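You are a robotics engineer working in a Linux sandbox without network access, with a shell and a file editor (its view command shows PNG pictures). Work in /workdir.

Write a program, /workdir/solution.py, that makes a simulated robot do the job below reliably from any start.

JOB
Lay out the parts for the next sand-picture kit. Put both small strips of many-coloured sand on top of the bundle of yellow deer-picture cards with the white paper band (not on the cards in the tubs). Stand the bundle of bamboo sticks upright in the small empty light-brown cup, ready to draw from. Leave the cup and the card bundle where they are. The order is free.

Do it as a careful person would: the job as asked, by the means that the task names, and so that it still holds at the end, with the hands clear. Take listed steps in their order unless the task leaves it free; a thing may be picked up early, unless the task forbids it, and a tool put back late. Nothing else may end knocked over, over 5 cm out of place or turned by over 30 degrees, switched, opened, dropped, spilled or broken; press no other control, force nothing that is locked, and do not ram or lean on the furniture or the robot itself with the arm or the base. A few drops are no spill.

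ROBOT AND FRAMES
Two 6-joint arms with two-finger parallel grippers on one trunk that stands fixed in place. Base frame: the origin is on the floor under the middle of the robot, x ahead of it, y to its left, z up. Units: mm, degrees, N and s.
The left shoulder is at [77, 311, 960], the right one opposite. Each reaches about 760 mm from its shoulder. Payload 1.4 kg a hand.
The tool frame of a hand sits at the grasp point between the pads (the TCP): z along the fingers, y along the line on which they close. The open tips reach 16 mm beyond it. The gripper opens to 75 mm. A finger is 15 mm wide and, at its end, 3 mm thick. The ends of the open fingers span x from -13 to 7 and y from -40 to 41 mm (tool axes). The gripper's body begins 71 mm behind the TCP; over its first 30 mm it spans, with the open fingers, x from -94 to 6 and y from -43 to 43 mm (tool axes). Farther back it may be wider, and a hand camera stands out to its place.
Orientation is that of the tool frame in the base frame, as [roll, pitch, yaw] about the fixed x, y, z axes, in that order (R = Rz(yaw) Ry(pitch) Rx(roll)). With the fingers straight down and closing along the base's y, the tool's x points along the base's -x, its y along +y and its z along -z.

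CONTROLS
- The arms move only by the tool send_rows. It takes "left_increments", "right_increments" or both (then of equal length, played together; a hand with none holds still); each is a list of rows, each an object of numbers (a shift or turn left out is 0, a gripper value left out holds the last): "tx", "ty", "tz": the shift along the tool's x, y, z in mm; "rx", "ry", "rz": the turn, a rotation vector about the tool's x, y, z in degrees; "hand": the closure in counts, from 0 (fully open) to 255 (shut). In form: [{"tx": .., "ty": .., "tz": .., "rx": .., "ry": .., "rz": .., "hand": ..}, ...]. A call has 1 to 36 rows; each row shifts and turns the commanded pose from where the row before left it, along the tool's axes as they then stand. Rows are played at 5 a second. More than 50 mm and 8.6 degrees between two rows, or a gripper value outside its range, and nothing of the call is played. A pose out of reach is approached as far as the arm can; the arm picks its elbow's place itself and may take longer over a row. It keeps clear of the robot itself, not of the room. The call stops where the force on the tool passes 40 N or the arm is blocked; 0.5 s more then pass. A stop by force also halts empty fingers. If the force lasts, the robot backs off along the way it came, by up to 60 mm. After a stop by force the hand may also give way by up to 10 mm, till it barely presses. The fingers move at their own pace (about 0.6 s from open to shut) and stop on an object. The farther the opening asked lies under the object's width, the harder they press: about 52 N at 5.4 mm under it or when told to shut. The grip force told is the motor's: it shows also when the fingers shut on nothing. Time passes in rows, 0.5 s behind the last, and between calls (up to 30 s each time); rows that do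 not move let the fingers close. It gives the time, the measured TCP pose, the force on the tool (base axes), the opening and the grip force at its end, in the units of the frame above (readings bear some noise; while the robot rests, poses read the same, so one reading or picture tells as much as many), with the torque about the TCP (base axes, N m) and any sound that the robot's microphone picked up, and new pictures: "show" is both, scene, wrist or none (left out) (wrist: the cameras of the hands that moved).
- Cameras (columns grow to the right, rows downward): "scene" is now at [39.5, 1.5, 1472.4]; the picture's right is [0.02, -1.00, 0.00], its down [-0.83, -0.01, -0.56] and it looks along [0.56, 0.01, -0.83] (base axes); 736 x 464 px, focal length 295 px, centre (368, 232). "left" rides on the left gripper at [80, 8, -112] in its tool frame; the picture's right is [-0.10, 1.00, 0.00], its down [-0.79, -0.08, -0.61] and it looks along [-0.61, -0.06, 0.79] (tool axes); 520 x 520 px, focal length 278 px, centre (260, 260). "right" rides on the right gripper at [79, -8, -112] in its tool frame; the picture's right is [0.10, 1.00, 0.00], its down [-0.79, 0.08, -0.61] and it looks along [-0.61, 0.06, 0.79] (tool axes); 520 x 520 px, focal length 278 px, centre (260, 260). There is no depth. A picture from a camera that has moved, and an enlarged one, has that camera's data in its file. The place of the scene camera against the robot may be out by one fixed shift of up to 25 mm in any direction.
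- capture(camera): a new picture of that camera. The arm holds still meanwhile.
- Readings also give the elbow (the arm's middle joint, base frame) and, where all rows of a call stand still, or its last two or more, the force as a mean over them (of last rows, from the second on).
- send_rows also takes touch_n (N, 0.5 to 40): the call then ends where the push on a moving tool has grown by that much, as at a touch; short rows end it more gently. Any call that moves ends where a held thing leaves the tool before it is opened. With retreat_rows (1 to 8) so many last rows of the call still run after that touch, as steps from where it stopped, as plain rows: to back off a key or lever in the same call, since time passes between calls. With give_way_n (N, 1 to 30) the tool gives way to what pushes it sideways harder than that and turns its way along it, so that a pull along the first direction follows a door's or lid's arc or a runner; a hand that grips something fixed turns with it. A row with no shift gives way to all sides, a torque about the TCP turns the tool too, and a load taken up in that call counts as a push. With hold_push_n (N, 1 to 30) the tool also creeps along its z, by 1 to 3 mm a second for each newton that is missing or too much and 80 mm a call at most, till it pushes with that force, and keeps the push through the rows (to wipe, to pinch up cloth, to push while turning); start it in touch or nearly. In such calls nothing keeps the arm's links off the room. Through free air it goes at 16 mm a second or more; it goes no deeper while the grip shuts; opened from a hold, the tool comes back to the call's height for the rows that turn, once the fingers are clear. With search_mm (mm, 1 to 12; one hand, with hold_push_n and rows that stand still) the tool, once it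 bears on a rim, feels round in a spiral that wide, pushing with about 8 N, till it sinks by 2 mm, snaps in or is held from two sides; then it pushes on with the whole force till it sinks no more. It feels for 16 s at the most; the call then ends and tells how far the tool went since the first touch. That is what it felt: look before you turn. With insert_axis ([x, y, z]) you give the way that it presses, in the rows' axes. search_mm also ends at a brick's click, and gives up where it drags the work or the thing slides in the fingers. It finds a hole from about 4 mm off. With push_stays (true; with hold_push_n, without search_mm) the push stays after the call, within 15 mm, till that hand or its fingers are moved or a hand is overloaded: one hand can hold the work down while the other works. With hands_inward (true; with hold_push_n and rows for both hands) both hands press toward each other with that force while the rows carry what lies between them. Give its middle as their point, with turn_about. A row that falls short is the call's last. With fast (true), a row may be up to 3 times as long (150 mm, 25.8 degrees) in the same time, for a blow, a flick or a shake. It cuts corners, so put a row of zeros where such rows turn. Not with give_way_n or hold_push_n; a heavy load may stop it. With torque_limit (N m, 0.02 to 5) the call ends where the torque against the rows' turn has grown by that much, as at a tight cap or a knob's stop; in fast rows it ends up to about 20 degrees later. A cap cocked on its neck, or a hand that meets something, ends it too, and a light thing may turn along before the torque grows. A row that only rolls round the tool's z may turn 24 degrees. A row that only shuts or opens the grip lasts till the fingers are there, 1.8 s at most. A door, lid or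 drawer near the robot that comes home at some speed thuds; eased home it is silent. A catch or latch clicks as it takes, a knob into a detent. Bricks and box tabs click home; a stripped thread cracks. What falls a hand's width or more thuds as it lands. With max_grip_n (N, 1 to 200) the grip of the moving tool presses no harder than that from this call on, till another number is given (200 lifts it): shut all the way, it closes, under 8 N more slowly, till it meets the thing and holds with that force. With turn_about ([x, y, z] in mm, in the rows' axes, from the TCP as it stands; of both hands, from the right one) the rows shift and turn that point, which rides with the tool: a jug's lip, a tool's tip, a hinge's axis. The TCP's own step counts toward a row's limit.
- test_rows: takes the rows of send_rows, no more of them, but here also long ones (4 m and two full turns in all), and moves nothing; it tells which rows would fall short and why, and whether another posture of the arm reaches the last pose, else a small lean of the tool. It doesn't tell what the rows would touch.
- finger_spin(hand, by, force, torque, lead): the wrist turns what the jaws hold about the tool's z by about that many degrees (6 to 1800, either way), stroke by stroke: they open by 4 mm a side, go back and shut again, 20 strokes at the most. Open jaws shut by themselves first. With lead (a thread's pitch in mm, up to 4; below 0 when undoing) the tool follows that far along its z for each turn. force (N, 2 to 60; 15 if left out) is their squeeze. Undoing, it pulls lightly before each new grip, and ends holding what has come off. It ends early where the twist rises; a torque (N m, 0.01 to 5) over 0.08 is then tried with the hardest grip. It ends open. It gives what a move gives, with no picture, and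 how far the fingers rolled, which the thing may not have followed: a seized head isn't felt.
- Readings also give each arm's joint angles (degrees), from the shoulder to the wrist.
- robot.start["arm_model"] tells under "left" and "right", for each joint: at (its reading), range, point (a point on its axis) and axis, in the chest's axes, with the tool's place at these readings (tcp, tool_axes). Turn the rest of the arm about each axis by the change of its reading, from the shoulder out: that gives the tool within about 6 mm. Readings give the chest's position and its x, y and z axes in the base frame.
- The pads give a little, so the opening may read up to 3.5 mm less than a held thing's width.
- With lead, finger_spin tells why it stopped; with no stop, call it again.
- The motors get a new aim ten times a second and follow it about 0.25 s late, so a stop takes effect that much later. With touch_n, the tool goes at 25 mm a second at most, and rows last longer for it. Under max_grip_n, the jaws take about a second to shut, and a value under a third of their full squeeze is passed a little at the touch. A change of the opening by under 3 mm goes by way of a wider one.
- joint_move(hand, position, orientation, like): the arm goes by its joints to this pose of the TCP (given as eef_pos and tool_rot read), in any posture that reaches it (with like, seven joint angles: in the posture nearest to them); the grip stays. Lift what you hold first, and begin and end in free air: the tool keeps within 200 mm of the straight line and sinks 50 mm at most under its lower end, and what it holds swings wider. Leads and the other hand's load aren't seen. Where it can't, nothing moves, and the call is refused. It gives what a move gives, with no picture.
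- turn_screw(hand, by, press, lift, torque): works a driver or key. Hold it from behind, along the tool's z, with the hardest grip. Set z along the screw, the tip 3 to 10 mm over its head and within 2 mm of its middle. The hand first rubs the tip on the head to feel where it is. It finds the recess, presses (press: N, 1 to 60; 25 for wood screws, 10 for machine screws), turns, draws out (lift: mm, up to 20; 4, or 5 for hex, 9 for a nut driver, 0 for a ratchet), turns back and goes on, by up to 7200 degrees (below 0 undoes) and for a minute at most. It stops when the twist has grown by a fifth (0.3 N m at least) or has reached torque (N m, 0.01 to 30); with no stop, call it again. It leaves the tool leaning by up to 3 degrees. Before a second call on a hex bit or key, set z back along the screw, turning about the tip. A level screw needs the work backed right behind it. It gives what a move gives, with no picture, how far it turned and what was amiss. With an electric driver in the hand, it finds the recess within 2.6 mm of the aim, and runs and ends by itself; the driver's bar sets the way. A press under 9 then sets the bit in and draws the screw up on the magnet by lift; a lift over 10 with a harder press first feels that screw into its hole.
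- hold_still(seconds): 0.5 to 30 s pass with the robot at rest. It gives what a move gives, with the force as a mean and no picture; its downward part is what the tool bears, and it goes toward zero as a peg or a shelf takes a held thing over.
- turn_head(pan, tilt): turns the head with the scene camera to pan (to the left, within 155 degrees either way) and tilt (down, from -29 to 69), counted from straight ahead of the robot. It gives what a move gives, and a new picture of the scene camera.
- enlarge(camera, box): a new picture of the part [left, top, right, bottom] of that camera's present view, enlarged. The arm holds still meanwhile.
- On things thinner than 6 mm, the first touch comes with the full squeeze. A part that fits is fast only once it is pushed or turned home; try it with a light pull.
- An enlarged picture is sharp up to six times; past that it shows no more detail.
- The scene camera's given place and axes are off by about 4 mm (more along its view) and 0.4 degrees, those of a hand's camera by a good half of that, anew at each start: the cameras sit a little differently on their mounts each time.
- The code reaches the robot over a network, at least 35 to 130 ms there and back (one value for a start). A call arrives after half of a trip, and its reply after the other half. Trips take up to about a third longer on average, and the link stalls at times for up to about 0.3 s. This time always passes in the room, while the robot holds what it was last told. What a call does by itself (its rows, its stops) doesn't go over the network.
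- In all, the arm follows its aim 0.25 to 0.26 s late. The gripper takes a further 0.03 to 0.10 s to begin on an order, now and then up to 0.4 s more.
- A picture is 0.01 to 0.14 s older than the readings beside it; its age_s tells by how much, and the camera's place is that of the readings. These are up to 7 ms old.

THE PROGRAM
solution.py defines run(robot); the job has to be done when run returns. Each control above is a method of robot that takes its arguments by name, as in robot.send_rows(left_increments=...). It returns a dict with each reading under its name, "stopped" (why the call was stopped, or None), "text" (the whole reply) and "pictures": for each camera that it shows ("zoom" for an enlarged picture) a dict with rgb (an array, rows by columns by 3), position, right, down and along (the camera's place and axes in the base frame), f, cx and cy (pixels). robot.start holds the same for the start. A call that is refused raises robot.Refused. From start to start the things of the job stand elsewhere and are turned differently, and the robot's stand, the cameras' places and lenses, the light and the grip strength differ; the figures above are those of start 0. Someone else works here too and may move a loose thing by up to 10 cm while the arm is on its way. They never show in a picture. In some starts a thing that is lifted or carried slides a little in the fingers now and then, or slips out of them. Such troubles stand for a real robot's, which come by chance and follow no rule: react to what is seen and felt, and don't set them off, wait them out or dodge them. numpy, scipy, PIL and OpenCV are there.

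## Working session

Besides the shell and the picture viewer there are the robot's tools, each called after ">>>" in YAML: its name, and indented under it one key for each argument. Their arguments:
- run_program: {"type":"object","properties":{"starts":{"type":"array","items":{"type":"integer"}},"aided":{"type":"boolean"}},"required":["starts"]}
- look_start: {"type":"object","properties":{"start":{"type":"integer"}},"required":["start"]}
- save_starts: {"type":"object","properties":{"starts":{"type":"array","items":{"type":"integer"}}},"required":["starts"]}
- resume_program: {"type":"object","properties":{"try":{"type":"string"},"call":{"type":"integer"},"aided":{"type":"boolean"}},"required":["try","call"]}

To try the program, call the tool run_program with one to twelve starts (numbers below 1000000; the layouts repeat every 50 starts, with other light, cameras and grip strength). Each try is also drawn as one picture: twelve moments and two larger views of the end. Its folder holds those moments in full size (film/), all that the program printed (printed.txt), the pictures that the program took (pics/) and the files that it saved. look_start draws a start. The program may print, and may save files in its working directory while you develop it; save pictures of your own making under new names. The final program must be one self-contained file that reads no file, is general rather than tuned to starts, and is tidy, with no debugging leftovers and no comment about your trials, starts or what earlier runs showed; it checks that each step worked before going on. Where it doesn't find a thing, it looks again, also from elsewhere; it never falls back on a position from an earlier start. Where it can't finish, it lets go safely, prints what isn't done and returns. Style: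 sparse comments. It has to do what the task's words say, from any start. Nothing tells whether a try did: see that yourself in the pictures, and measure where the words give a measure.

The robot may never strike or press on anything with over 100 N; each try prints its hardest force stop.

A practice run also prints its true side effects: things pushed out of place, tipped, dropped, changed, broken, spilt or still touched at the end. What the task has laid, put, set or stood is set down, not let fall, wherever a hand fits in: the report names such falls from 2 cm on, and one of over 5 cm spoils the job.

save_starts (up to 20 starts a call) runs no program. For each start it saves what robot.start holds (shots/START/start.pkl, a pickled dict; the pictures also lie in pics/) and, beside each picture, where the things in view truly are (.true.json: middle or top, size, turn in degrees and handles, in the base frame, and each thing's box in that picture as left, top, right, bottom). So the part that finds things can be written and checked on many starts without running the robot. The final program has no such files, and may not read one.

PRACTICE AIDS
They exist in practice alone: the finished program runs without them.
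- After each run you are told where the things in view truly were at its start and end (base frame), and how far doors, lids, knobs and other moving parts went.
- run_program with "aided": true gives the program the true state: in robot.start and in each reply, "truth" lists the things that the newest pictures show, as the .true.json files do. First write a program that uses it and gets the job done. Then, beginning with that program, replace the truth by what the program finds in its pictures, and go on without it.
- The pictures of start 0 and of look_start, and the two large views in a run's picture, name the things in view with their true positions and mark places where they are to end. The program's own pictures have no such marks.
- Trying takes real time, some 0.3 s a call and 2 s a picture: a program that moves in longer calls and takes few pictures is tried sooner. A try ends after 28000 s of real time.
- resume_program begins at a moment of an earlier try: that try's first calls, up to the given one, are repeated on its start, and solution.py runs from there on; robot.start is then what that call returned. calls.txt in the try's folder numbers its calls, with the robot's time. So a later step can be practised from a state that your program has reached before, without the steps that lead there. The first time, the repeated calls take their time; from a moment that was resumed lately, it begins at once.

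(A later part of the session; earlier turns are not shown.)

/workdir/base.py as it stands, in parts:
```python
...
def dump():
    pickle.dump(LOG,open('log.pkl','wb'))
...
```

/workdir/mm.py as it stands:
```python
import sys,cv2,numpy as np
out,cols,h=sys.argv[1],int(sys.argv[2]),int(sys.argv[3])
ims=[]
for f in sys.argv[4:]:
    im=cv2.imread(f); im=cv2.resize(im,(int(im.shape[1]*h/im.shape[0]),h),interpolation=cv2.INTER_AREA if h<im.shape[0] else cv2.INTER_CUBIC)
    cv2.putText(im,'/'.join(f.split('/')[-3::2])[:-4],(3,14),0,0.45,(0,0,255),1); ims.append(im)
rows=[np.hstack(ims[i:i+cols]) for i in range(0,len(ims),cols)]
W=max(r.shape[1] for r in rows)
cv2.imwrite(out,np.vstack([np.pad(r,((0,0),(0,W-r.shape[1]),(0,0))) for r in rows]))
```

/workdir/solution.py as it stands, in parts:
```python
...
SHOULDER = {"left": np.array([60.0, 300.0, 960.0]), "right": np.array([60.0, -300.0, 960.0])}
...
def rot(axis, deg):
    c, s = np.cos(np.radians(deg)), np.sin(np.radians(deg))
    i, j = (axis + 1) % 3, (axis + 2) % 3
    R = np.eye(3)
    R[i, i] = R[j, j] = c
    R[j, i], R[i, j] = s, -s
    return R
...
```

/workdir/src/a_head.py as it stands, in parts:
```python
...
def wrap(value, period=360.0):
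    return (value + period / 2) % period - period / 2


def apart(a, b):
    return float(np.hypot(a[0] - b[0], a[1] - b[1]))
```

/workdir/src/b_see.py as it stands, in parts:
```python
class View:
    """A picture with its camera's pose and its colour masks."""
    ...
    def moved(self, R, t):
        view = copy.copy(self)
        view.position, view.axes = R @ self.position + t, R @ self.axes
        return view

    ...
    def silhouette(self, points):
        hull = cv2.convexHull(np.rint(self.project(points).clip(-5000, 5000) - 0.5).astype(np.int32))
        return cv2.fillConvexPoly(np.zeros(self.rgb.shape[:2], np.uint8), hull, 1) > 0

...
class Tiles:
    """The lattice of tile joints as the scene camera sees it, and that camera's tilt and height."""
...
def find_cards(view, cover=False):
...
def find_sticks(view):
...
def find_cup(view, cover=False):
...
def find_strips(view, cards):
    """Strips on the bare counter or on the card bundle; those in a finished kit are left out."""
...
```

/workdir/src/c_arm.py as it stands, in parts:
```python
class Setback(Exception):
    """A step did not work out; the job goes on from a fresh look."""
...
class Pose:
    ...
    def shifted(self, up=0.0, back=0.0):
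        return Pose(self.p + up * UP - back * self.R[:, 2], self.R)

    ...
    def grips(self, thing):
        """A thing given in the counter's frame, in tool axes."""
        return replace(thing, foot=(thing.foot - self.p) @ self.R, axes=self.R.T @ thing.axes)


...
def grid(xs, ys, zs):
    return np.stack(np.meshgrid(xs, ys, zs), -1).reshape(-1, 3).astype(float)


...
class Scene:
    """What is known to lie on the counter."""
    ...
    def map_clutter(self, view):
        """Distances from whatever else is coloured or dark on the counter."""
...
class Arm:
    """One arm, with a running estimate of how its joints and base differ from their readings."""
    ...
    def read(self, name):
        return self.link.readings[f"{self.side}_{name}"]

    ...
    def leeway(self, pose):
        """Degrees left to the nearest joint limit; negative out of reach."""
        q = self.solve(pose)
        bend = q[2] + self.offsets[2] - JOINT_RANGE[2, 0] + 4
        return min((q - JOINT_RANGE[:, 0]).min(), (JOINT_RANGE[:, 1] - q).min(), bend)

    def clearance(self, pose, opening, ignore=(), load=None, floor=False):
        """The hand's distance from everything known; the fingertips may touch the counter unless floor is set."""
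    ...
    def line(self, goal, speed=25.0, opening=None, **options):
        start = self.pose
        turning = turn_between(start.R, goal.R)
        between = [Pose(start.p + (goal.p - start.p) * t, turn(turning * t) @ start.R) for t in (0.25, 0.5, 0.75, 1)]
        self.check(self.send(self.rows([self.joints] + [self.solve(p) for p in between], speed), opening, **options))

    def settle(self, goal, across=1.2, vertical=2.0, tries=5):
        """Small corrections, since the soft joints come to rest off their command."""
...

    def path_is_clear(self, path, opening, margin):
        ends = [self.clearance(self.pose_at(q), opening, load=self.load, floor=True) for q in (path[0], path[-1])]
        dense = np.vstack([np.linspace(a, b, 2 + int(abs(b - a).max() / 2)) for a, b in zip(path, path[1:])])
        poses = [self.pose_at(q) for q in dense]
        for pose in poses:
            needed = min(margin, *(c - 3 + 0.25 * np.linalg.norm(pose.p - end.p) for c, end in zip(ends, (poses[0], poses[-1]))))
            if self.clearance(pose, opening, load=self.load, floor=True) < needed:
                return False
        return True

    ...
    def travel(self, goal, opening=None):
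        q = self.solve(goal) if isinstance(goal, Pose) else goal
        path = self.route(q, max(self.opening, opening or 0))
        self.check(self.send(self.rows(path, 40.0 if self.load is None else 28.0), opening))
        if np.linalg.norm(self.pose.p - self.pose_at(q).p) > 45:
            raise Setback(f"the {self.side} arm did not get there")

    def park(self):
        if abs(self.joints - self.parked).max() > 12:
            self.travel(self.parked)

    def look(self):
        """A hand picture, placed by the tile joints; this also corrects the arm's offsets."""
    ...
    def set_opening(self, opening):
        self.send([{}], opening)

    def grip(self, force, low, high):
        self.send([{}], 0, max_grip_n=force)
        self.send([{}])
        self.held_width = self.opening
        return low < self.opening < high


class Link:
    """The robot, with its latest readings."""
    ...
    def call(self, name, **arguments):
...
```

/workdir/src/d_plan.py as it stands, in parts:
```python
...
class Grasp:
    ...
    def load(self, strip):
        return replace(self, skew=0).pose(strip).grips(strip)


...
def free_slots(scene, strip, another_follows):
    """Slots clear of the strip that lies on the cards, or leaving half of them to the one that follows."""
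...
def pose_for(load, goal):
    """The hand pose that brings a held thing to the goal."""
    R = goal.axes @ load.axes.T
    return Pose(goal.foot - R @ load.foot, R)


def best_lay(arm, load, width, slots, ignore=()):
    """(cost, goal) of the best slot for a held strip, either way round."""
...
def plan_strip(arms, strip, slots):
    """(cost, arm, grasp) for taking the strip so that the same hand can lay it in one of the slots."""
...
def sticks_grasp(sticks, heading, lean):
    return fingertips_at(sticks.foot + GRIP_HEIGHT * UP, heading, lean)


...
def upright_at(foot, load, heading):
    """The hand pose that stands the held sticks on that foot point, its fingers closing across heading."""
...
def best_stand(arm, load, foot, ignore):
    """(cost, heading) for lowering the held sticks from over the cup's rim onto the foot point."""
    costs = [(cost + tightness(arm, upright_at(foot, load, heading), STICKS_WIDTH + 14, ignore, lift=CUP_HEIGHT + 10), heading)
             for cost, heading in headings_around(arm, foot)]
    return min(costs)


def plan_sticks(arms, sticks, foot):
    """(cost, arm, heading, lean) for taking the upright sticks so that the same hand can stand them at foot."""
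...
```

```bash
cd /workdir; cat > src/e_job.py <<'EOF'
def overlook(arm, point, heading):
    """A pose from which the hand camera sees the point, as nearly as possible at that heading."""
    for lean, d in sorted(((lean, d) for lean in range(0, 41, 10) for d in range(-180, 180, 20)),
                          key=lambda option: 2 * option[0] + abs(option[1])):
        R = rot(2, heading + d) @ rot(1, 180 - lean)
        pose = Pose(point - R @ [-20, 0, 150], R)
        if arm.leeway(pose) > 4 and arm.clearance(pose, OPEN, floor=True) > 30:
            return pose
    raise Setback(f"the {arm.side} hand cannot look there")


class Job:
    def __init__(self, robot):
        self.link, self.scene = Link(robot), Scene()
        self.arms = [Arm(self.link, side, self.scene) for side in SHOULDER]

    def scene_view(self):
        """The head camera's picture at twice its resolution."""
        picture = self.link.call("turn_head", pan=0, tilt=62)["pictures"]["scene"]
        h, w = (size // 2 for size in picture["rgb"].shape[:2])
        parts = [[self.link.call("enlarge", camera="scene", box=[x, y, x + w, y + h])["pictures"]["zoom"]
                  for x in (0, w)] for y in (0, h)]
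        rgb = np.vstack([np.hstack([part["rgb"] for part in row]) for row in parts])
        view = View({**picture, "rgb": rgb, **{key: parts[0][0][key] for key in ("f", "cx", "cy")}})
        view.cover = view.silhouette(grid(*(PLATE + [[150, 0, 0], [12, 0, 0]]).T))
        self.link.tiles = self.link.tiles or Tiles(view)
        return view.moved(*self.link.tiles.correction)

    def survey(self):
        for arm in self.arms:
            arm.park()
        view, scene = self.scene_view(), self.scene
        scene.cards, scene.cup, scene.sticks = find_cards(view), find_cup(view), find_sticks(view)
        scene.strips = find_strips(view, scene.cards)
        scene.map_clutter(view)

    def strip_again(self, view, strip):
        found = min(find_strips(view, self.scene.cards), key=lambda s: apart(s.foot, strip.foot), default=None)
        if found is None or apart(found.foot, strip.foot) > 14 or abs(wrap(found.heading - strip.heading)) > 14:
            raise Setback("the strip is not where it was")
        strip.foot, strip.axes = found.foot, found.axes

    def take_strip(self, strip, slots):
        _, arm, grasp = plan_strip(self.arms, strip, slots)
        if arm is None:
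            raise Setback("no hand can take the strip")
        arm.travel(overlook(arm, strip.foot, strip.heading + grasp.turn), OPEN)
        self.strip_again(arm.look(), strip)
        _, arm, grasp = plan_strip([arm], strip, slots)
        if arm is None:
            raise Setback("no hand can take the strip")
        arm.travel(grasp.pose(strip).shifted(25, 15))
        arm.settle(grasp.pose(strip).shifted(25, 15), 5, 5)
        self.strip_again(arm.look(), strip)
        arm.line(grasp.pose(strip).shifted(16), opening=grasp.opening)
        arm.settle(grasp.pose(strip).shifted(14))
        arm.creep(grasp.pose(strip))
        if not arm.grip(15, grasp.width - 6, grasp.width + 4):
            raise Setback("the fingers missed the strip")
        self.scene.strips.remove(strip)
        arm.load = grasp.load(strip)
        arm.line(arm.pose.shifted(30))
        return arm

    def lay_strip(self, strip, another_follows):
        scene = self.scene
        arm = self.take_strip(strip, free_slots(scene, strip, another_follows))
        arm.look()
        _, goal = best_lay(arm, arm.load, arm.held_width, free_slots(scene, strip, another_follows))
        arm.travel(pose_for(arm.load, goal).shifted(32))
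        view = arm.look()
        scene.cards = find_cards(view) or scene.cards
        _, goal = best_lay(arm, arm.load, arm.held_width, free_slots(scene, strip, another_follows))
        pose = pose_for(arm.load, goal)
        arm.settle(pose.shifted(14), 2, 3)
        arm.creep(pose.shifted(-0.5))
        arm.load = None
        arm.set_opening(arm.held_width + 11)
        arm.line(arm.pose.shifted(30))
        arm.look()

    def sticks_again(self, view):
        found = find_sticks(view)
        if found is None or not found.upright or apart(found.foot, self.scene.sticks.foot) > 14:
            raise Setback("the sticks are not where they were")
        self.scene.sticks = found

    def stand_sticks(self):
        scene = self.scene
        _, arm, heading, lean = plan_sticks(self.arms, scene.sticks, scene.cup.foot + CUP_FLOOR * UP)
        arm.travel(overlook(arm, scene.sticks.middle, heading), OPEN)
        self.sticks_again(arm.look())
        arm.travel(sticks_grasp(scene.sticks, heading, lean).shifted(45))
        arm.settle(sticks_grasp(scene.sticks, heading, lean).shifted(45), 5, 5)
        self.sticks_again(arm.look())
        pose = sticks_grasp(scene.sticks, heading, lean)
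        arm.settle(pose.shifted(28), 2, 3)
        arm.creep(pose)
        arm.settle(pose)
        arm.look()
        if not arm.grip(20, 22, 36):
            raise Setback("the fingers missed the sticks")
        arm.load, scene.sticks = arm.pose.grips(scene.sticks), None
        arm.line(arm.pose.shifted(30))
        arm.look()
        foot = scene.cup.foot + CUP_FLOOR * UP
        _, heading = best_stand(arm, arm.load, foot, [scene.cup])
        arm.travel(upright_at(foot, arm.load, heading).shifted(CUP_HEIGHT + 25))
        view = arm.look()
        scene.cup = find_cup(view) or scene.cup
        pose = upright_at(scene.cup.foot + CUP_FLOOR * UP, arm.load, heading)
        arm.settle(pose.shifted(CUP_HEIGHT + 6))
        arm.look()
        arm.creep(pose.shifted(-0.5))
        arm.look()
        arm.load = None
        arm.set_opening(arm.held_width + 14)
        arm.line(arm.pose.shifted(45))
        arm.look()


def run(robot):
    job = Job(robot)
    job.survey()
    job.stand_sticks()
    job.survey()
    for i in (0, 1):
        job.lay_strip([s for s in job.scene.strips if s.foot[2] < TABLE + 10][0], i == 0)
        job.survey()
EOF
python3 - <<'EOF'
import re
p='/workdir/src/c_arm.py'; s=open(p).read()
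s=s.replace('''    def path_is_clear(self''','''    def creep(self, goal, step=7.0):
        """Straight down in short steps, each of which also corrects the drift of the one before."""
        height = self.pose.p[2] - goal.p[2]
        for up in np.linspace(height, 0, int(np.ceil(abs(height) / step)) + 1)[1:]:
            self.line(goal.shifted(up))

    def path_is_clear(self''')
open(p,'w').write(s)
EOF
cat > src/z_dev.py <<'EOF'


# ---- development logging (not part of the final file)
import pickle, sys, traceback, time as _time
np.set_printoptions(precision=1, suppress=True, linewidth=220)
_LOG = open("log.txt", "w"); _REC = []; _N = [0]; _TRUTH = {}
def log(*a):
    print(*a, file=_LOG, flush=True)
def _strip(reply):
    r = {k: v for k, v in reply.items() if k != "pictures"}
    r["pictures"] = {c: {k: v for k, v in p.items() if k != "rgb"} for c, p in (reply.get("pictures") or {}).items()}
    return r
def _who():
    return ">".join(f.name for f in traceback.extract_stack()[:-2] if f.name not in ("wrapped", "_call", "send", "run", "<module>") and "solution" in f.filename)
_call0 = Link.call
def _call(self, name, **a):
    _N[0] += 1
    try:
        r = _call0(self, name, **a)
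    except Setback as e:
        log(_N[0], "REFUSED", e); _N[0] -= 1
        raise
    _REC.append(("call", _N[0], name, a, _strip(r)))
    if name == "send_rows":
        for arm in _JOB[0].arms:
            rows = a.get(arm.side + "_increments")
            if rows:
                tot = np.array([sum(x.get(k, 0) for x in rows) for k in ("tx", "ty", "tz")])
                P = arm.pose; low = min((P.p + P.R @ [x, 0, TIP])[2] for x in (-7, 5.5)) - TABLE
                log(f"{_N[0]:3d} t{r['clock']:.0f} {arm.side[0]} {_who()[-46:]:46s} n{len(rows)} d{P.R @ tot} p{P.p} tip{low:.1f} F{np.array(r[arm.side + '_ft_force'])} o{arm.opening:.1f} g{r[arm.side + '_grip_force']:.0f}",
                    r["stopped"] or "", r.get("sound") or r.get("sounds") or "")
    for t in r.get("truth") or []:
        if "centre" in t and t["name"] in ("sand strip", "card bundle", "stick bundle", "stick cup"):
            log("      truth", t["name"], t["centre"], t.get("yaw"), t.get("tilt")) if name == "send_rows" and a.get("show") or name == "turn_head" else None
    return r
Link.call = _call
_JOB = [None]
def _show(t):
    return None if t is None else f"{t.kind} {t.foot} h{t.heading:.0f} z{t.axes[:, 2] * 100} sc{t.score:.2f} seen{t.seen:.2f}"
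def _wrap(owner, name, after):
    f = getattr(owner, name) if owner else globals()[name]
    def wrapped(*a, **k):
        t0 = _time.process_time()
        try:
            r = f(*a, **k)
        except Setback as e:
            if not getattr(e, "logged", 0):
                log("  !! SETBACK in", name, e); e.logged = 1
            raise
        after(r, a, _time.process_time() - t0)
        return r
    setattr(owner, name, wrapped) if owner else globals().__setitem__(name, wrapped)
_wrap(Job, "__init__", lambda r, a, dt: _JOB.__setitem__(0, a[0]))
def _view_rec(v):
    return dict(position=v.position, right=v.axes[:, 0], down=v.axes[:, 1], along=v.axes[:, 2], f=v.f, cx=v.centre[0], cy=v.centre[1])
def _looked(v, a, dt):
    arm = a[0]
    log(f"    look aligned={arm.aligned} off{arm.offsets} p{arm.pose.p} shift{np.median(arm.shifts, 0) if arm.shifts else None} n{len(arm.shifts)} {dt:.1f}s")
    T = lambda t: None if t is None else (t.kind, t.foot, t.axes)
    _REC.append(("look", _N[0], arm.side, _view_rec(v), (arm.pose.p, arm.pose.R), T(arm.load), arm.opening, _who(), [T(t) for t in arm.scene.things]))
_wrap(Arm, "look", _looked)
_wrap(Job, "scene_view", lambda v, a, dt: _REC.append(("scene", _N[0], _view_rec(v))))
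for _n in ("find_cards", "find_cup", "find_sticks", "held_sticks", "held_strip"):
    if _n in globals():
        _wrap(None, _n, lambda r, a, dt, n=_n: log("    ", n, _show(r), f"{dt:.1f}s"))
_wrap(None, "find_strips", lambda r, a, dt: log("     find_strips", [_show(t) for t in r]))
_wrap(None, "plan_strip", lambda r, a, dt: log(f"     plan_strip {r[0]:.1f}", r[1] and r[1].side, r[2], f"{dt:.1f}s"))
_wrap(None, "plan_sticks", lambda r, a, dt: log(f"     plan_sticks {r[0]:.1f}", r[1] and r[1].side, r[2:], f"{dt:.1f}s"))
for _n in [n for n, f in vars(Job).items() if callable(f) and n not in ("__init__", "scene_view")]:
    _wrap(Job, _n, lambda r, a, dt: None)
_run0 = run
def run(robot):
    try:
        _run0(robot)
    except Exception:
        log(traceback.format_exc()); print("EXC", traceback.format_exc()[-400:])
    finally:
        pickle.dump(_REC, open("rec.pkl", "wb"))
EOF
cat > build.py <<'EOF'
import sys
parts=['a_head','b_see','c_arm','d_plan','e_job']
src='\n\n\n'.join(open(f'/workdir/src/{p}.py').read().strip('\n') for p in parts)+'\n'
open('/workdir/lib.py','w').write(src)
if 'final' not in sys.argv: src+=open('/workdir/src/z_dev.py').read()
open('/workdir/solution.py','w').write(src)
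compile(src,'solution.py','exec'); print(len(src.splitlines()),'lines')
EOF
python3 build.py
```

```text
1196 lines
```

>>> run_program:
  starts: [0]
  aided: true

```text
start 0: the program ran to its end; ended at 109 s after 82 calls; force stops 0; side effects: none; picture: runs/008_start0/film.png
truly, at the start (base frame, mm): sand strip middle [635.0, 292.0, 763.0], turned -120.0 degrees; card bundle middle [438.0, 96.0, 770.0], turned -102.0 degrees; sand strip middle [612.0, 49.0, 763.0], turned -66.0 degrees; stick bundle middle [409.0, -224.0, 792.0], turned 177.0 degrees; stick cup top [535.0, -171.0, 764.0], turned -93.0 degrees; stick cup middle [535.0, -171.0, 784.0], turned -93.0 degrees
truly, at the end (base frame, mm): sand strip middle [435.0, 76.0, 783.0], turned 168.0 degrees; card bundle middle [438.0, 96.0, 770.0], turned -102.0 degrees; sand strip middle [612.0, 49.0, 763.0], turned -66.0 degrees; stick bundle middle [533.0, -172.0, 796.0], turned 179.0 degrees; stick cup top [535.0, -171.0, 764.0], turned -93.0 degrees; stick cup middle [535.0, -171.0, 784.0], turned -93.0 degrees; top stock drawer middle [590.0, -120.0, 614.0], slid to 0.0 (shut 0.0, open 475.0); second stock drawer middle [590.0, -120.0, 492.0], slid to 0.0 (shut 0.0, open 475.0); sand strip in the sealed kit middle [942.0, -177.0, 803.0], turned -90.0 degrees; cream tub middle [975.0, -154.0, 796.0], turned -90.0 degrees; stiff sealed kit middle [966.0, -176.0, 779.0], turned 0.0 degrees; stiff sealed kit middle [969.0, -176.0, 791.0], turned 0.0 degrees; stiff sealed kit middle [967.0, -176.0, 767.0], turned 0.0 degrees; green mat middle [698.0, 486.0, 761.0]; clear bag middle [1016.0, 201.0, 830.0]; card in the sealed kit middle [965.0, -177.0, 800.0]
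truly, parts that move: top stock drawer slides from 0 (shut) to 475 (open) mm: 0 at the start, 0 to 0 on the way, 0 at the end; second stock drawer slides from 0 (shut) to 475 (open) mm: 0 at the start, 0 to 0 on the way, 0 at the end
EXC File "solution.py", line 1163, in wrapped
    r = f(*a, **k)
  File "solution.py", line 1043, in take_strip
    self.strip_again(arm.look(), strip)
    ~~~~~~~~~~~~~~~~^^^^^^^^^^^^^^^^^^^
  File "solution.py", line 1163, in wrapped
    r = f(*a, **k)
  File "solution.py", line 1029, in strip_again
    raise Setback("the strip is not where it was")
<run_path>.Setback: the strip is not where it was
```

```bash
cd /workdir; grep -v truth runs/008_start0/log.txt | cut -c1-200; ls runs/008_start0/pics/*.png | xargs -n1 basename | tr '\n' ' '
```

```text
  1 t4 l survey>park>travel                             n14 d[-178.7 -150.7   39.5] p[  41.7  516.2 1031.9] tip255.2 F[ 1.7  1.1 -1.4] o74.8 g0  
  2 t7 r survey>park>travel                             n16 d[-558.5  -12.6   74.5] p[  42.8 -519.5 1035.5] tip258.8 F[ 1.4 -2.   0.9] o75.1 g0  
     find_cards cards [426.7 117.2 760. ] h78 z[  0.   0. 100.] sc0.97 seen1.03 0.2s
     find_cup cup [ 524.3 -150.4  760. ] h0 z[  0.   0. 100.] sc0.96 seen1.06 0.2s
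     find_sticks sticks [ 398.5 -204.   760. ] h0 z[  0.   0. 100.] sc0.87 seen1.08 0.2s
     find_strips ['strip [625.  312.8 760. ] h-120 z[  0.   0. 100.] sc1.03 seen1.00', 'strip [599.6  69.3 760. ] h-64 z[  0.   0. 100.] sc1.00 seen1.00']
     plan_sticks 0.8 right (np.float64(15.832504844950089), 16) 0.1s
  8 t15 r stand_sticks>travel                            n17 d[ -78.2  543.2 -100.4] p[ 373.  -204.4  941.7] tip165.7 F[-2.8 -1.4 -1.5] o75.1 g0  
  9 t16 r stand_sticks>look                              n1 d[0. 0. 0.] p[ 373.5 -204.1  941.5] tip165.4 F[-3.1 -0.9  0.3] o75.1 g0  
    look aligned=True off[ 1.3  0.3  0.3  1.4  2.7  1.9 -2.4 17.6  2.2] p[ 364.3 -187.8  942.5] shift[ 1.6 -3.2  0.3] n1 0.2s
     find_sticks sticks [ 398.5 -204.4  760. ] h0 z[  0.   0. 100.] sc0.81 seen1.07 0.1s
 10 t18 r stand_sticks>travel                            n4 d[ 41.2 -17.7 -63.3] p[ 399.5 -205.9  867. ] tip90.1 F[3.4 1.6 0.3] o75.1 g0  
 11 t19 r stand_sticks>settle>line                       n1 d[-5.3  0.6  4.1] p[ 395.6 -206.3  871.6] tip94.7 F[4.4 1.8 0. ] o75.1 g0  
 12 t20 r stand_sticks>look                              n1 d[0. 0. 0.] p[ 395.6 -206.3  871.5] tip94.6 F[3.4 2.  0.2] o75.1 g0  
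    look aligned=True off[ 1.1  0.3  0.1  1.7  2.8  1.4 -2.5 19.7  1.2] p[ 395.1 -205.8  871. ] shift[ 1.5 -3.1 -0. ] n2 0.2s
     find_sticks sticks [ 398.8 -204.4  760. ] h0 z[  0.   0. 100.] sc0.91 seen1.05 0.1s
 13 t21 r stand_sticks>settle>line                       n1 d[ -0.6  -0.4 -17. ] p[ 396.2 -205.3  860.8] tip83.9 F[0.6 0.6 2.1] o75.1 g0  
 14 t22 r stand_sticks>settle>line                       n1 d[-2.  -0.5 -6.9] p[ 393.1 -206.1  852.3] tip75.4 F[0.4 0.7 1. ] o75.1 g0  
 15 t22 r stand_sticks>creep>line                        n1 d[ 1.3  0.2 -6.6] p[ 394.6 -206.2  847.2] tip70.3 F[-0.2  0.6  1.7] o75.1 g0  
 16 t23 r stand_sticks>creep>line                        n1 d[-0.2  0.3 -8.2] p[ 394.9 -205.7  837.7] tip60.8 F[-2.8 -0.8  2.1] o75.1 g0  
 17 t24 r stand_sticks>creep>line                        n1 d[-0.6 -0.2 -5.2] p[ 393.7 -206.6  832.5] tip55.6 F[2.3 0.6 1.7] o75.1 g0  
 18 t25 r stand_sticks>creep>line                        n1 d[ 0.8  0.7 -6.5] p[ 395.1 -205.3  826.9] tip50.0 F[0.4 0.7 1.4] o75.1 g0  
 19 t26 r stand_sticks>look                              n1 d[0. 0. 0.] p[ 395.  -205.3  826.8] tip49.9 F[ 0.3 -0.1  2. ] o75.1 g0  
    look aligned=True off[ 1.   0.4  0.1  1.6  2.8  1.5 -2.7 18.8  1.4] p[ 395.6 -206.8  826.7] shift[ 1.4 -3.  -0.3] n3 0.2s
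 20 t29 r stand_sticks>grip                              n1 d[0. 0. 0.] p[ 395.8 -207.   826.6] tip49.7 F[-0.5  0.3  0.5] o29.0 g20  
 21 t30 r stand_sticks>grip                              n1 d[0. 0. 0.] p[ 395.8 -207.   826.5] tip49.6 F[-1.3 -0.7  0.7] o29.0 g20  
 22 t31 r stand_sticks>line                              n3 d[ 1.4  1.5 29.9] p[ 389.9 -208.7  847.4] tip70.5 F[ 0.3  0.1 -3. ] o29.0 g19  
 23 t32 r stand_sticks>look                              n1 d[0. 0. 0.] p[ 390.  -208.7  847.5] tip70.6 F[ 0.   0.  -2.7] o29.0 g20  
    look aligned=True off[ 1.   0.5  0.   1.7  2.7  1.4 -2.5 18.7  1.5] p[ 389.7 -208.8  847.1] shift[ 1.4 -3.  -0.3] n3 0.2s
 24 t35 r stand_sticks>travel                            n9 d[130.4  56.   56.9] p[ 525.1 -152.6  915.4] tip138.5 F[-0.7  0.   1.3] o29.0 g20  
 25 t36 r stand_sticks>look                              n1 d[0. 0. 0.] p[ 525.1 -152.6  915.4] tip138.5 F[ 0.9 -0.2  1. ] o29.0 g20  
    look aligned=True off[ 0.8  0.2  0.2  1.9  2.8  1.3 -1.8 19.5  0.9] p[ 525.  -153.7  916.3] shift[ 1.4 -3.  -0.3] n3 0.3s
     find_cup cup [ 524.3 -151.2  760. ] h0 z[  0.   0. 100.] sc0.95 seen1.03 0.0s
 26 t37 r stand_sticks>settle>line                       n3 d[ -4.7  -1.8 -31.7] p[ 519.6 -152.6  883. ] tip106.1 F[4.  0.6 2.2] o29.0 g20  
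 27 t38 r stand_sticks>settle>line                       n1 d[ 1.8 -1.4  1.6] p[ 519.5 -154.2  883.4] tip106.5 F[-6.6 -1.9 -1.7] o29.0 g19  
 28 t39 r stand_sticks>settle>line                       n1 d[1.9 0.2 1.1] p[ 522.3 -153.8  884.5] tip107.6 F[-5.9 -1.6 -1.6] o29.0 g20  
 29 t40 r stand_sticks>look                              n1 d[0. 0. 0.] p[ 522.3 -153.8  884.5] tip107.6 F[-6.  -1.  -1.6] o29.0 g20  
    look aligned=True off[ 1.   0.2  0.1  1.9  2.8  1.3 -1.7 19.6  0.8] p[ 522.1 -152.1  884.5] shift[ 1.4 -3.  -0.3] n3 0.2s
 30 t41 r stand_sticks>creep>line                        n1 d[-0.8 -2.2 -6.7] p[ 523.8 -152.5  882.6] tip105.7 F[0.2 0.5 0.8] o29.0 g20  
 31 t41 r stand_sticks>creep>line                        n1 d[ -2.9  -2.  -11.5] p[ 517.8 -154.3  865.7] tip88.9 F[-10.1  -2.3   0. ] o29.0 g20  
 32 t42 r stand_sticks>creep>line                        n1 d[ 3.6  0.1 -1.7] p[ 520.8 -155.6  863.4] tip86.5 F[-7.2 -0.9 -0.1] o29.0 g20  
 33 t43 r stand_sticks>creep>line                        n1 d[ 0.6  1.3 -6.1] p[ 524.9 -153.4  858.4] tip81.5 F[ 0.8  0.9 -0.2] o29.0 g20  
 34 t44 r stand_sticks>creep>line                        n1 d[-3.8 -0.8 -7.9] p[ 520.5 -154.7  848.7] tip71.8 F[5.2 2.  1.1] o29.0 g20  
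 35 t45 r stand_sticks>creep>line                        n1 d[ 0.8  0.5 -5.1] p[ 522.  -153.5  847.4] tip70.5 F[1.2 0.3 1.8] o29.0 g19  
 36 t46 r stand_sticks>creep>line                        n1 d[ -0.8  -0.9 -10.6] p[ 523.1 -153.3  840.1] tip63.2 F[0.7 0.7 1.3] o29.0 g19  
 37 t46 r stand_sticks>creep>line                        n1 d[ -2.1  -1.1 -10.1] p[ 520.3 -153.4  829.6] tip52.7 F[ 1.9 -0.3  4. ] o29.0 g20  
 38 t47 r stand_sticks>look                              n1 d[0. 0. 0.] p[ 520.4 -153.4  829.7] tip52.8 F[0.9 0.2 2.6] o29.0 g20  
    look aligned=True off[ 0.8  0.2  0.1  1.9  2.7  1.3 -1.6 19.5  0.8] p[ 521.1 -154.7  830. ] shift[ 1.4 -3.  -0.3] n3 0.2s
 39 t49 r stand_sticks>set_opening                       n1 d[0. 0. 0.] p[ 521.1 -155.2  829.5] tip52.6 F[-1.8 -0.1  0.6] o43.0 g0  
 40 t50 r stand_sticks>line                              n3 d[ 2.6  2.5 44.9] p[ 515.3 -158.   856.5] tip79.6 F[ 5.3  1.3 -1.4] o43.0 g0  
 41 t51 r stand_sticks>look                              n1 d[0. 0. 0.] p[ 515.2 -157.6  856.6] tip79.8 F[ 0.8  0.7 -3.2] o43.0 g0  
    look aligned=True off[ 1.   0.3  0.2  1.8  2.7  1.3 -1.6 19.6  0.7] p[ 514.5 -156.6  855.1] shift[ 1.4 -3.  -0.3] n3 0.2s
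 42 t56 r survey>park>travel                             n21 d[-626.5  356.7  237.1] p[  39.6 -489.8 1034.3] tip257.7 F[ 0.8 -2.   0.9] o43.0 g0  
     find_cards cards [426.6 117.2 760. ] h78 z[  0.   0. 100.] sc0.97 seen1.03 0.6s
     find_cup None 0.2s
     find_sticks sticks [ 525.4 -152.4  760. ] h0 z[  0.   0. 100.] sc0.94 seen1.10 0.3s
     find_strips ['strip [624.9 312.8 760. ] h-120 z[  0.   0. 100.] sc1.03 seen1.00', 'strip [599.5  69.3 760. ] h-64 z[  0.   0. 100.] sc1.00 seen1.00']
     plan_strip 2.7 left Grasp(turn=180, lean=32, slide=0, skew=0, spare=20) 0.1s
 48 t64 l lay_strip>take_strip>travel                    n20 d[ 431.8 -517.7 -110.7] p[572.1 270.2 900.7] tip123.8 F[-14.6   1.7  -3. ] o74.8 g0  
 49 t65 l lay_strip>take_strip>look                      n1 d[0. 0. 0.] p[572.2 270.5 900.8] tip123.9 F[-6.8  0.3 -0.7] o74.8 g0  
    look aligned=True off[  0.5  -0.7  -0.4  -2.   -0.4   1.8 -23.   13.3  -4.4] p[559.2 289.8 905.4] shift[2.5 1.1 0.5] n1 0.2s
     find_strips ['strip [624.7 312.9 760. ] h-120 z[  0.   0. 100.] sc1.02 seen1.00']
     plan_strip 4.8 left Grasp(turn=180, lean=43, slide=0, skew=0, spare=20) 0.1s
 50 t67 l lay_strip>take_strip>travel                    n5 d[ 66.8  37.4 -77.8] p[618.1 298.8 815.6] tip40.1 F[1.  0.9 2.4] o74.8 g0  
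 51 t68 l lay_strip>take_strip>look                      n1 d[0. 0. 0.] p[618.  298.7 815.6] tip40.1 F[0.8 0.4 0.7] o74.8 g0  
    look aligned=True off[  0.5  -0.1  -0.8  -2.2  -0.5   1.6 -25.6  14.5  -1.6] p[616.4 300.1 815.6] shift[2.5 1.1 0.5] n1 0.2s
     find_strips ['strip [625.9 313.4 760. ] h-120 z[  0.   0. 100.] sc1.05 seen1.00']
 52 t69 l lay_strip>take_strip>line                      n1 d[  6.    5.9 -23.3] p[621.2 303.4 786.9] tip11.5 F[ 9.2 -2.8 -0.1] o42.6 g0  
 53 t70 l lay_strip>take_strip>settle>line               n1 d[0.5 2.4 3.1] p[619.5 306.4 784.6] tip9.1 F[ 5.3 -0.7 -0.6] o42.6 g0  
 54 t70 l lay_strip>take_strip>settle>line               n1 d[ 2.1 -0.6  5.4] p[620.3 306.4 788.8] tip13.3 F[ 0.3 -1.  -1. ] o42.6 g0  
 55 t71 l lay_strip>take_strip>settle>line               n1 d[ 1.3 -0.5  1.1] p[619.  306.4 785.2] tip9.8 F[-8.7  1.8 -2. ] o42.6 g0  
 56 t72 l lay_strip>take_strip>settle>line               n1 d[ 2.5 -0.6  4.8] p[626.6 305.9 796.9] tip21.5 F[-0.4 -1.3  0.6] o42.6 g0  
 57 t73 l lay_strip>take_strip>settle>line               n1 d[-5.   0.3 -6.8] p[622.1 306.4 792.9] tip17.4 F[-10.    1.3   0.5] o42.6 g0  
 58 t74 l lay_strip>take_strip>creep>line                n1 d[-0.4 -0.4 -5.6] p[620.6 306.5 788. ] tip12.6 F[-12.9   2.8   1.3] o42.6 g0  
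 59 t75 l lay_strip>take_strip>creep>line                n1 d[ 1.2 -0.5 -6.4] p[622.8 305.5 787. ] tip11.6 F[-4.1  0.8  1. ] o42.6 g0  
 60 t76 l lay_strip>take_strip>creep>line                n1 d[ -1.    0.5 -11. ] p[621.9 305.8 776.2] tip0.8 F[-12.1   1.6   1. ] o42.6 g0  
 61 t78 l lay_strip>take_strip>grip                      n1 d[0. 0. 0.] p[621.8 305.4 776.9] tip1.5 F[ 1.9 -0.4  3.1] o20.9 g14  
 62 t79 l lay_strip>take_strip>grip                      n1 d[0. 0. 0.] p[621.9 305.6 776.8] tip1.4 F[0.8 0.  2.2] o20.9 g14  
 63 t80 l lay_strip>take_strip>line                      n3 d[-0.1 -0.4 30. ] p[619.  306.8 790.4] tip14.9 F[ 9.8 -2.5 -2.4] o20.9 g13  
 64 t81 l lay_strip>look                                 n1 d[0. 0. 0.] p[618.8 306.2 790.4] tip14.9 F[ 7.8 -2.5 -0.7] o20.9 g13  
    look aligned=True off[  0.3   0.2  -1.   -2.   -0.5   1.4 -26.8  15.4  -0.7] p[617.2 304.7 789.6] shift[2.5 1.1 0.5] n1 0.1s
 65 t84 l lay_strip>travel                               n14 d[-309.7  -23.7    6.4] p[418.1  98.7 842. ] tip66.7 F[-1.2  1.3  1.6] o20.9 g13  
 66 t85 l lay_strip>look                                 n1 d[0. 0. 0.] p[418.   98.7 842. ] tip66.7 F[-0.2 -0.2  1.3] o20.9 g13  
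    look aligned=True off[  0.6  -0.   -0.2  -2.9  -0.9   2.  -27.2  14.2   1.5] p[417.4 102.1 842.9] shift[2.5 1.1 0.5] n1 0.2s
     find_cards cards [426.1 116.4 760. ] h78 z[  0.   0. 100.] sc0.98 seen1.01 0.1s
 67 t87 l lay_strip>settle>line                          n3 d[ -3.4  -3.5 -32.8] p[412.5  98.2 809. ] tip33.5 F[0.4 0.6 2.8] o20.9 g13  
 68 t88 l lay_strip>creep>line                           n1 d[ 1.2 -0.6 -6.7] p[412.2  97.4 800.9] tip25.4 F[ 0.7 -0.1  2.4] o20.9 g13  
 69 t89 l lay_strip>creep>line                           n1 d[ 1.4  0.2 -5.4] p[413.9  96.5 797.1] tip21.7 F[ 0.  -0.9  1.3] o20.9 g13  
 70 t90 l lay_strip>set_opening                          n1 d[0. 0. 0.] p[414.1  96.6 796.9] tip21.5 F[-0.1  0.6  2.8] o31.8 g0  
 71 t91 l lay_strip>line                                 n3 d[-1.1 -0.5 29.9] p[410.   99.6 814.9] tip39.4 F[ 0.   0.6 -3.7] o31.8 g0  
 72 t92 l lay_strip>look                                 n1 d[0. 0. 0.] p[409.9  99.4 814.9] tip39.4 F[ 1.8  0.6 -2.5] o31.8 g0  
    look aligned=True off[  0.6  -0.   -0.1  -2.8  -0.9   2.1 -27.2  14.4   1.5] p[409.8 100.1 814.6] shift[2.5 1.1 0.5] n1 0.2s
 73 t97 l survey>park>travel                             n22 d[-752.5 -112.1  217.9] p[   7.6  541.  1035.4] tip258.6 F[-0.3  1.8 -0.9] o31.8 g0  
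     find_cards cards [426.6 117.3 760. ] h78 z[  0.   0. 100.] sc0.97 seen1.03 0.6s
     find_cup cup [ 523.6 -150.2  760. ] h0 z[  0.   0. 100.] sc0.72 seen0.13 0.2s
     find_sticks sticks [ 525.2 -152.4  760. ] h0 z[  0.   0. 100.] sc0.95 seen1.11 0.2s
     find_strips ['strip [599.6  69.3 760. ] h-64 z[  0.   0. 100.] sc1.00 seen1.00', 'strip [424.4  95.3 780. ] h168 z[  0.   0. 100.] sc0.99 seen1.00']
     plan_strip 3.9 left Grasp(turn=0, lean=40, slide=0, skew=0, spare=20) 0.2s
 79 t106 l lay_strip>take_strip>travel                    n24 d[-262.6 -787.2 -100.5] p[559.1 154.3 886.1] tip109.4 F[-7.7  2.6 -0.2] o74.8 g0  
 80 t106 l lay_strip>take_strip>look                      n1 d[0. 0. 0.] p[559.  154.  886.4] tip109.7 F[-4.5  1.4 -0.1] o74.8 g0  
    look aligned=True off[  0.1  -0.1  -0.2  -2.6  -1.4   1.5 -25.7  15.6   1. ] p[558.4 152.  886.2] shift[ 2.6 -0.1  0. ] n2 0.2s
     find_strips ['strip [600.   69.7 760. ] h-64 z[  0.   0. 100.] sc1.01 seen1.00']
     plan_strip 3.9 left Grasp(turn=0, lean=40, slide=0, skew=0, spare=20) 0.0s
 81 t108 l lay_strip>take_strip>travel                    n4 d[ 41.2 -72.6 -63.2] p[593.3  84.6 817.4] tip41.7 F[-12.5   4.5   0.5] o74.8 g0  
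 82 t109 l lay_strip>take_strip>look                      n1 d[0. 0. 0.] p[592.7  83.6 815.5] tip39.7 F[-6.   2.2  1. ] o74.8 g0  
    look aligned=True off[  0.3  -0.1  -0.1  -2.5  -1.4   1.7 -25.4  15.1   0.9] p[593.3  85.3 814.7] shift[ 2.7 -1.2 -0.3] n3 0.2s
     find_strips []
  !! SETBACK in strip_again the strip is not where it was
Traceback (most recent call last):
  File "solution.py", line 1192, in run
    _run0(robot)
    ~~~~~^^^^^^^
  File "solution.py", line 1117, in run
    job.lay_strip([s for s in job.scene.strips if s.foot[2] < TABLE + 10][0], i == 0)
    ~~~~~~~~~~~~~^^^^^^^^^^^^^^^^^^^^^^^^^^^^^^^^^^^^^^^^^^^^^^^^^^^^^^^^^^^^^^^^^^^^
  File "solution.py", line 1163, in wrapped
    r = f(*a, **k)
  File "solution.py", line 1056, in lay_strip
    arm = self.take_strip(strip, free_slots(scene, strip, another_follows))
  File "solution.py", line 1163, in wrapped
    r = f(*a, **k)
  File "solution.py", line 1043, in take_strip
    self.strip_again(arm.look(), strip)
    ~~~~~~~~~~~~~~~~^^^^^^^^^^^^^^^^^^^
  File "solution.py", line 1163, in wrapped
    r = f(*a, **k)
  File "solution.py", line 1029, in strip_again
    raise Setback("the strip is not where it was")
<run_path>.Setback: the strip is not where it was

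000_left.png 000_right.png 000_scene.png 004_scene.png 005_zoom.png 006_zoom.png 007_zoom.png 008_zoom.png 011_right.png 014_right.png 022_right.png 028_right.png 030_right.png 035_right.png 045_right.png 049_right.png 052_scene.png 053_zoom.png 054_zoom.png 055_zoom.png 056_zoom.png 059_left.png 061_left.png 077_left.png 079_left.png 087_left.png 090_scene.png 091_zoom.png 092_zoom.png 093_zoom.png 094_zoom.png 097_left.png 099_left.png 
```

```bash
cd /workdir; P=runs/008_start0/pics; python3 mm.py v/m.png 4 400 $P/014_right.png $P/022_right.png $P/028_right.png $P/030_right.png $P/035_right.png $P/045_right.png $P/049_right.png $P/059_left.png $P/061_left.png $P/077_left.png $P/079_left.png $P/099_left.png
```

```text
(no output)
```

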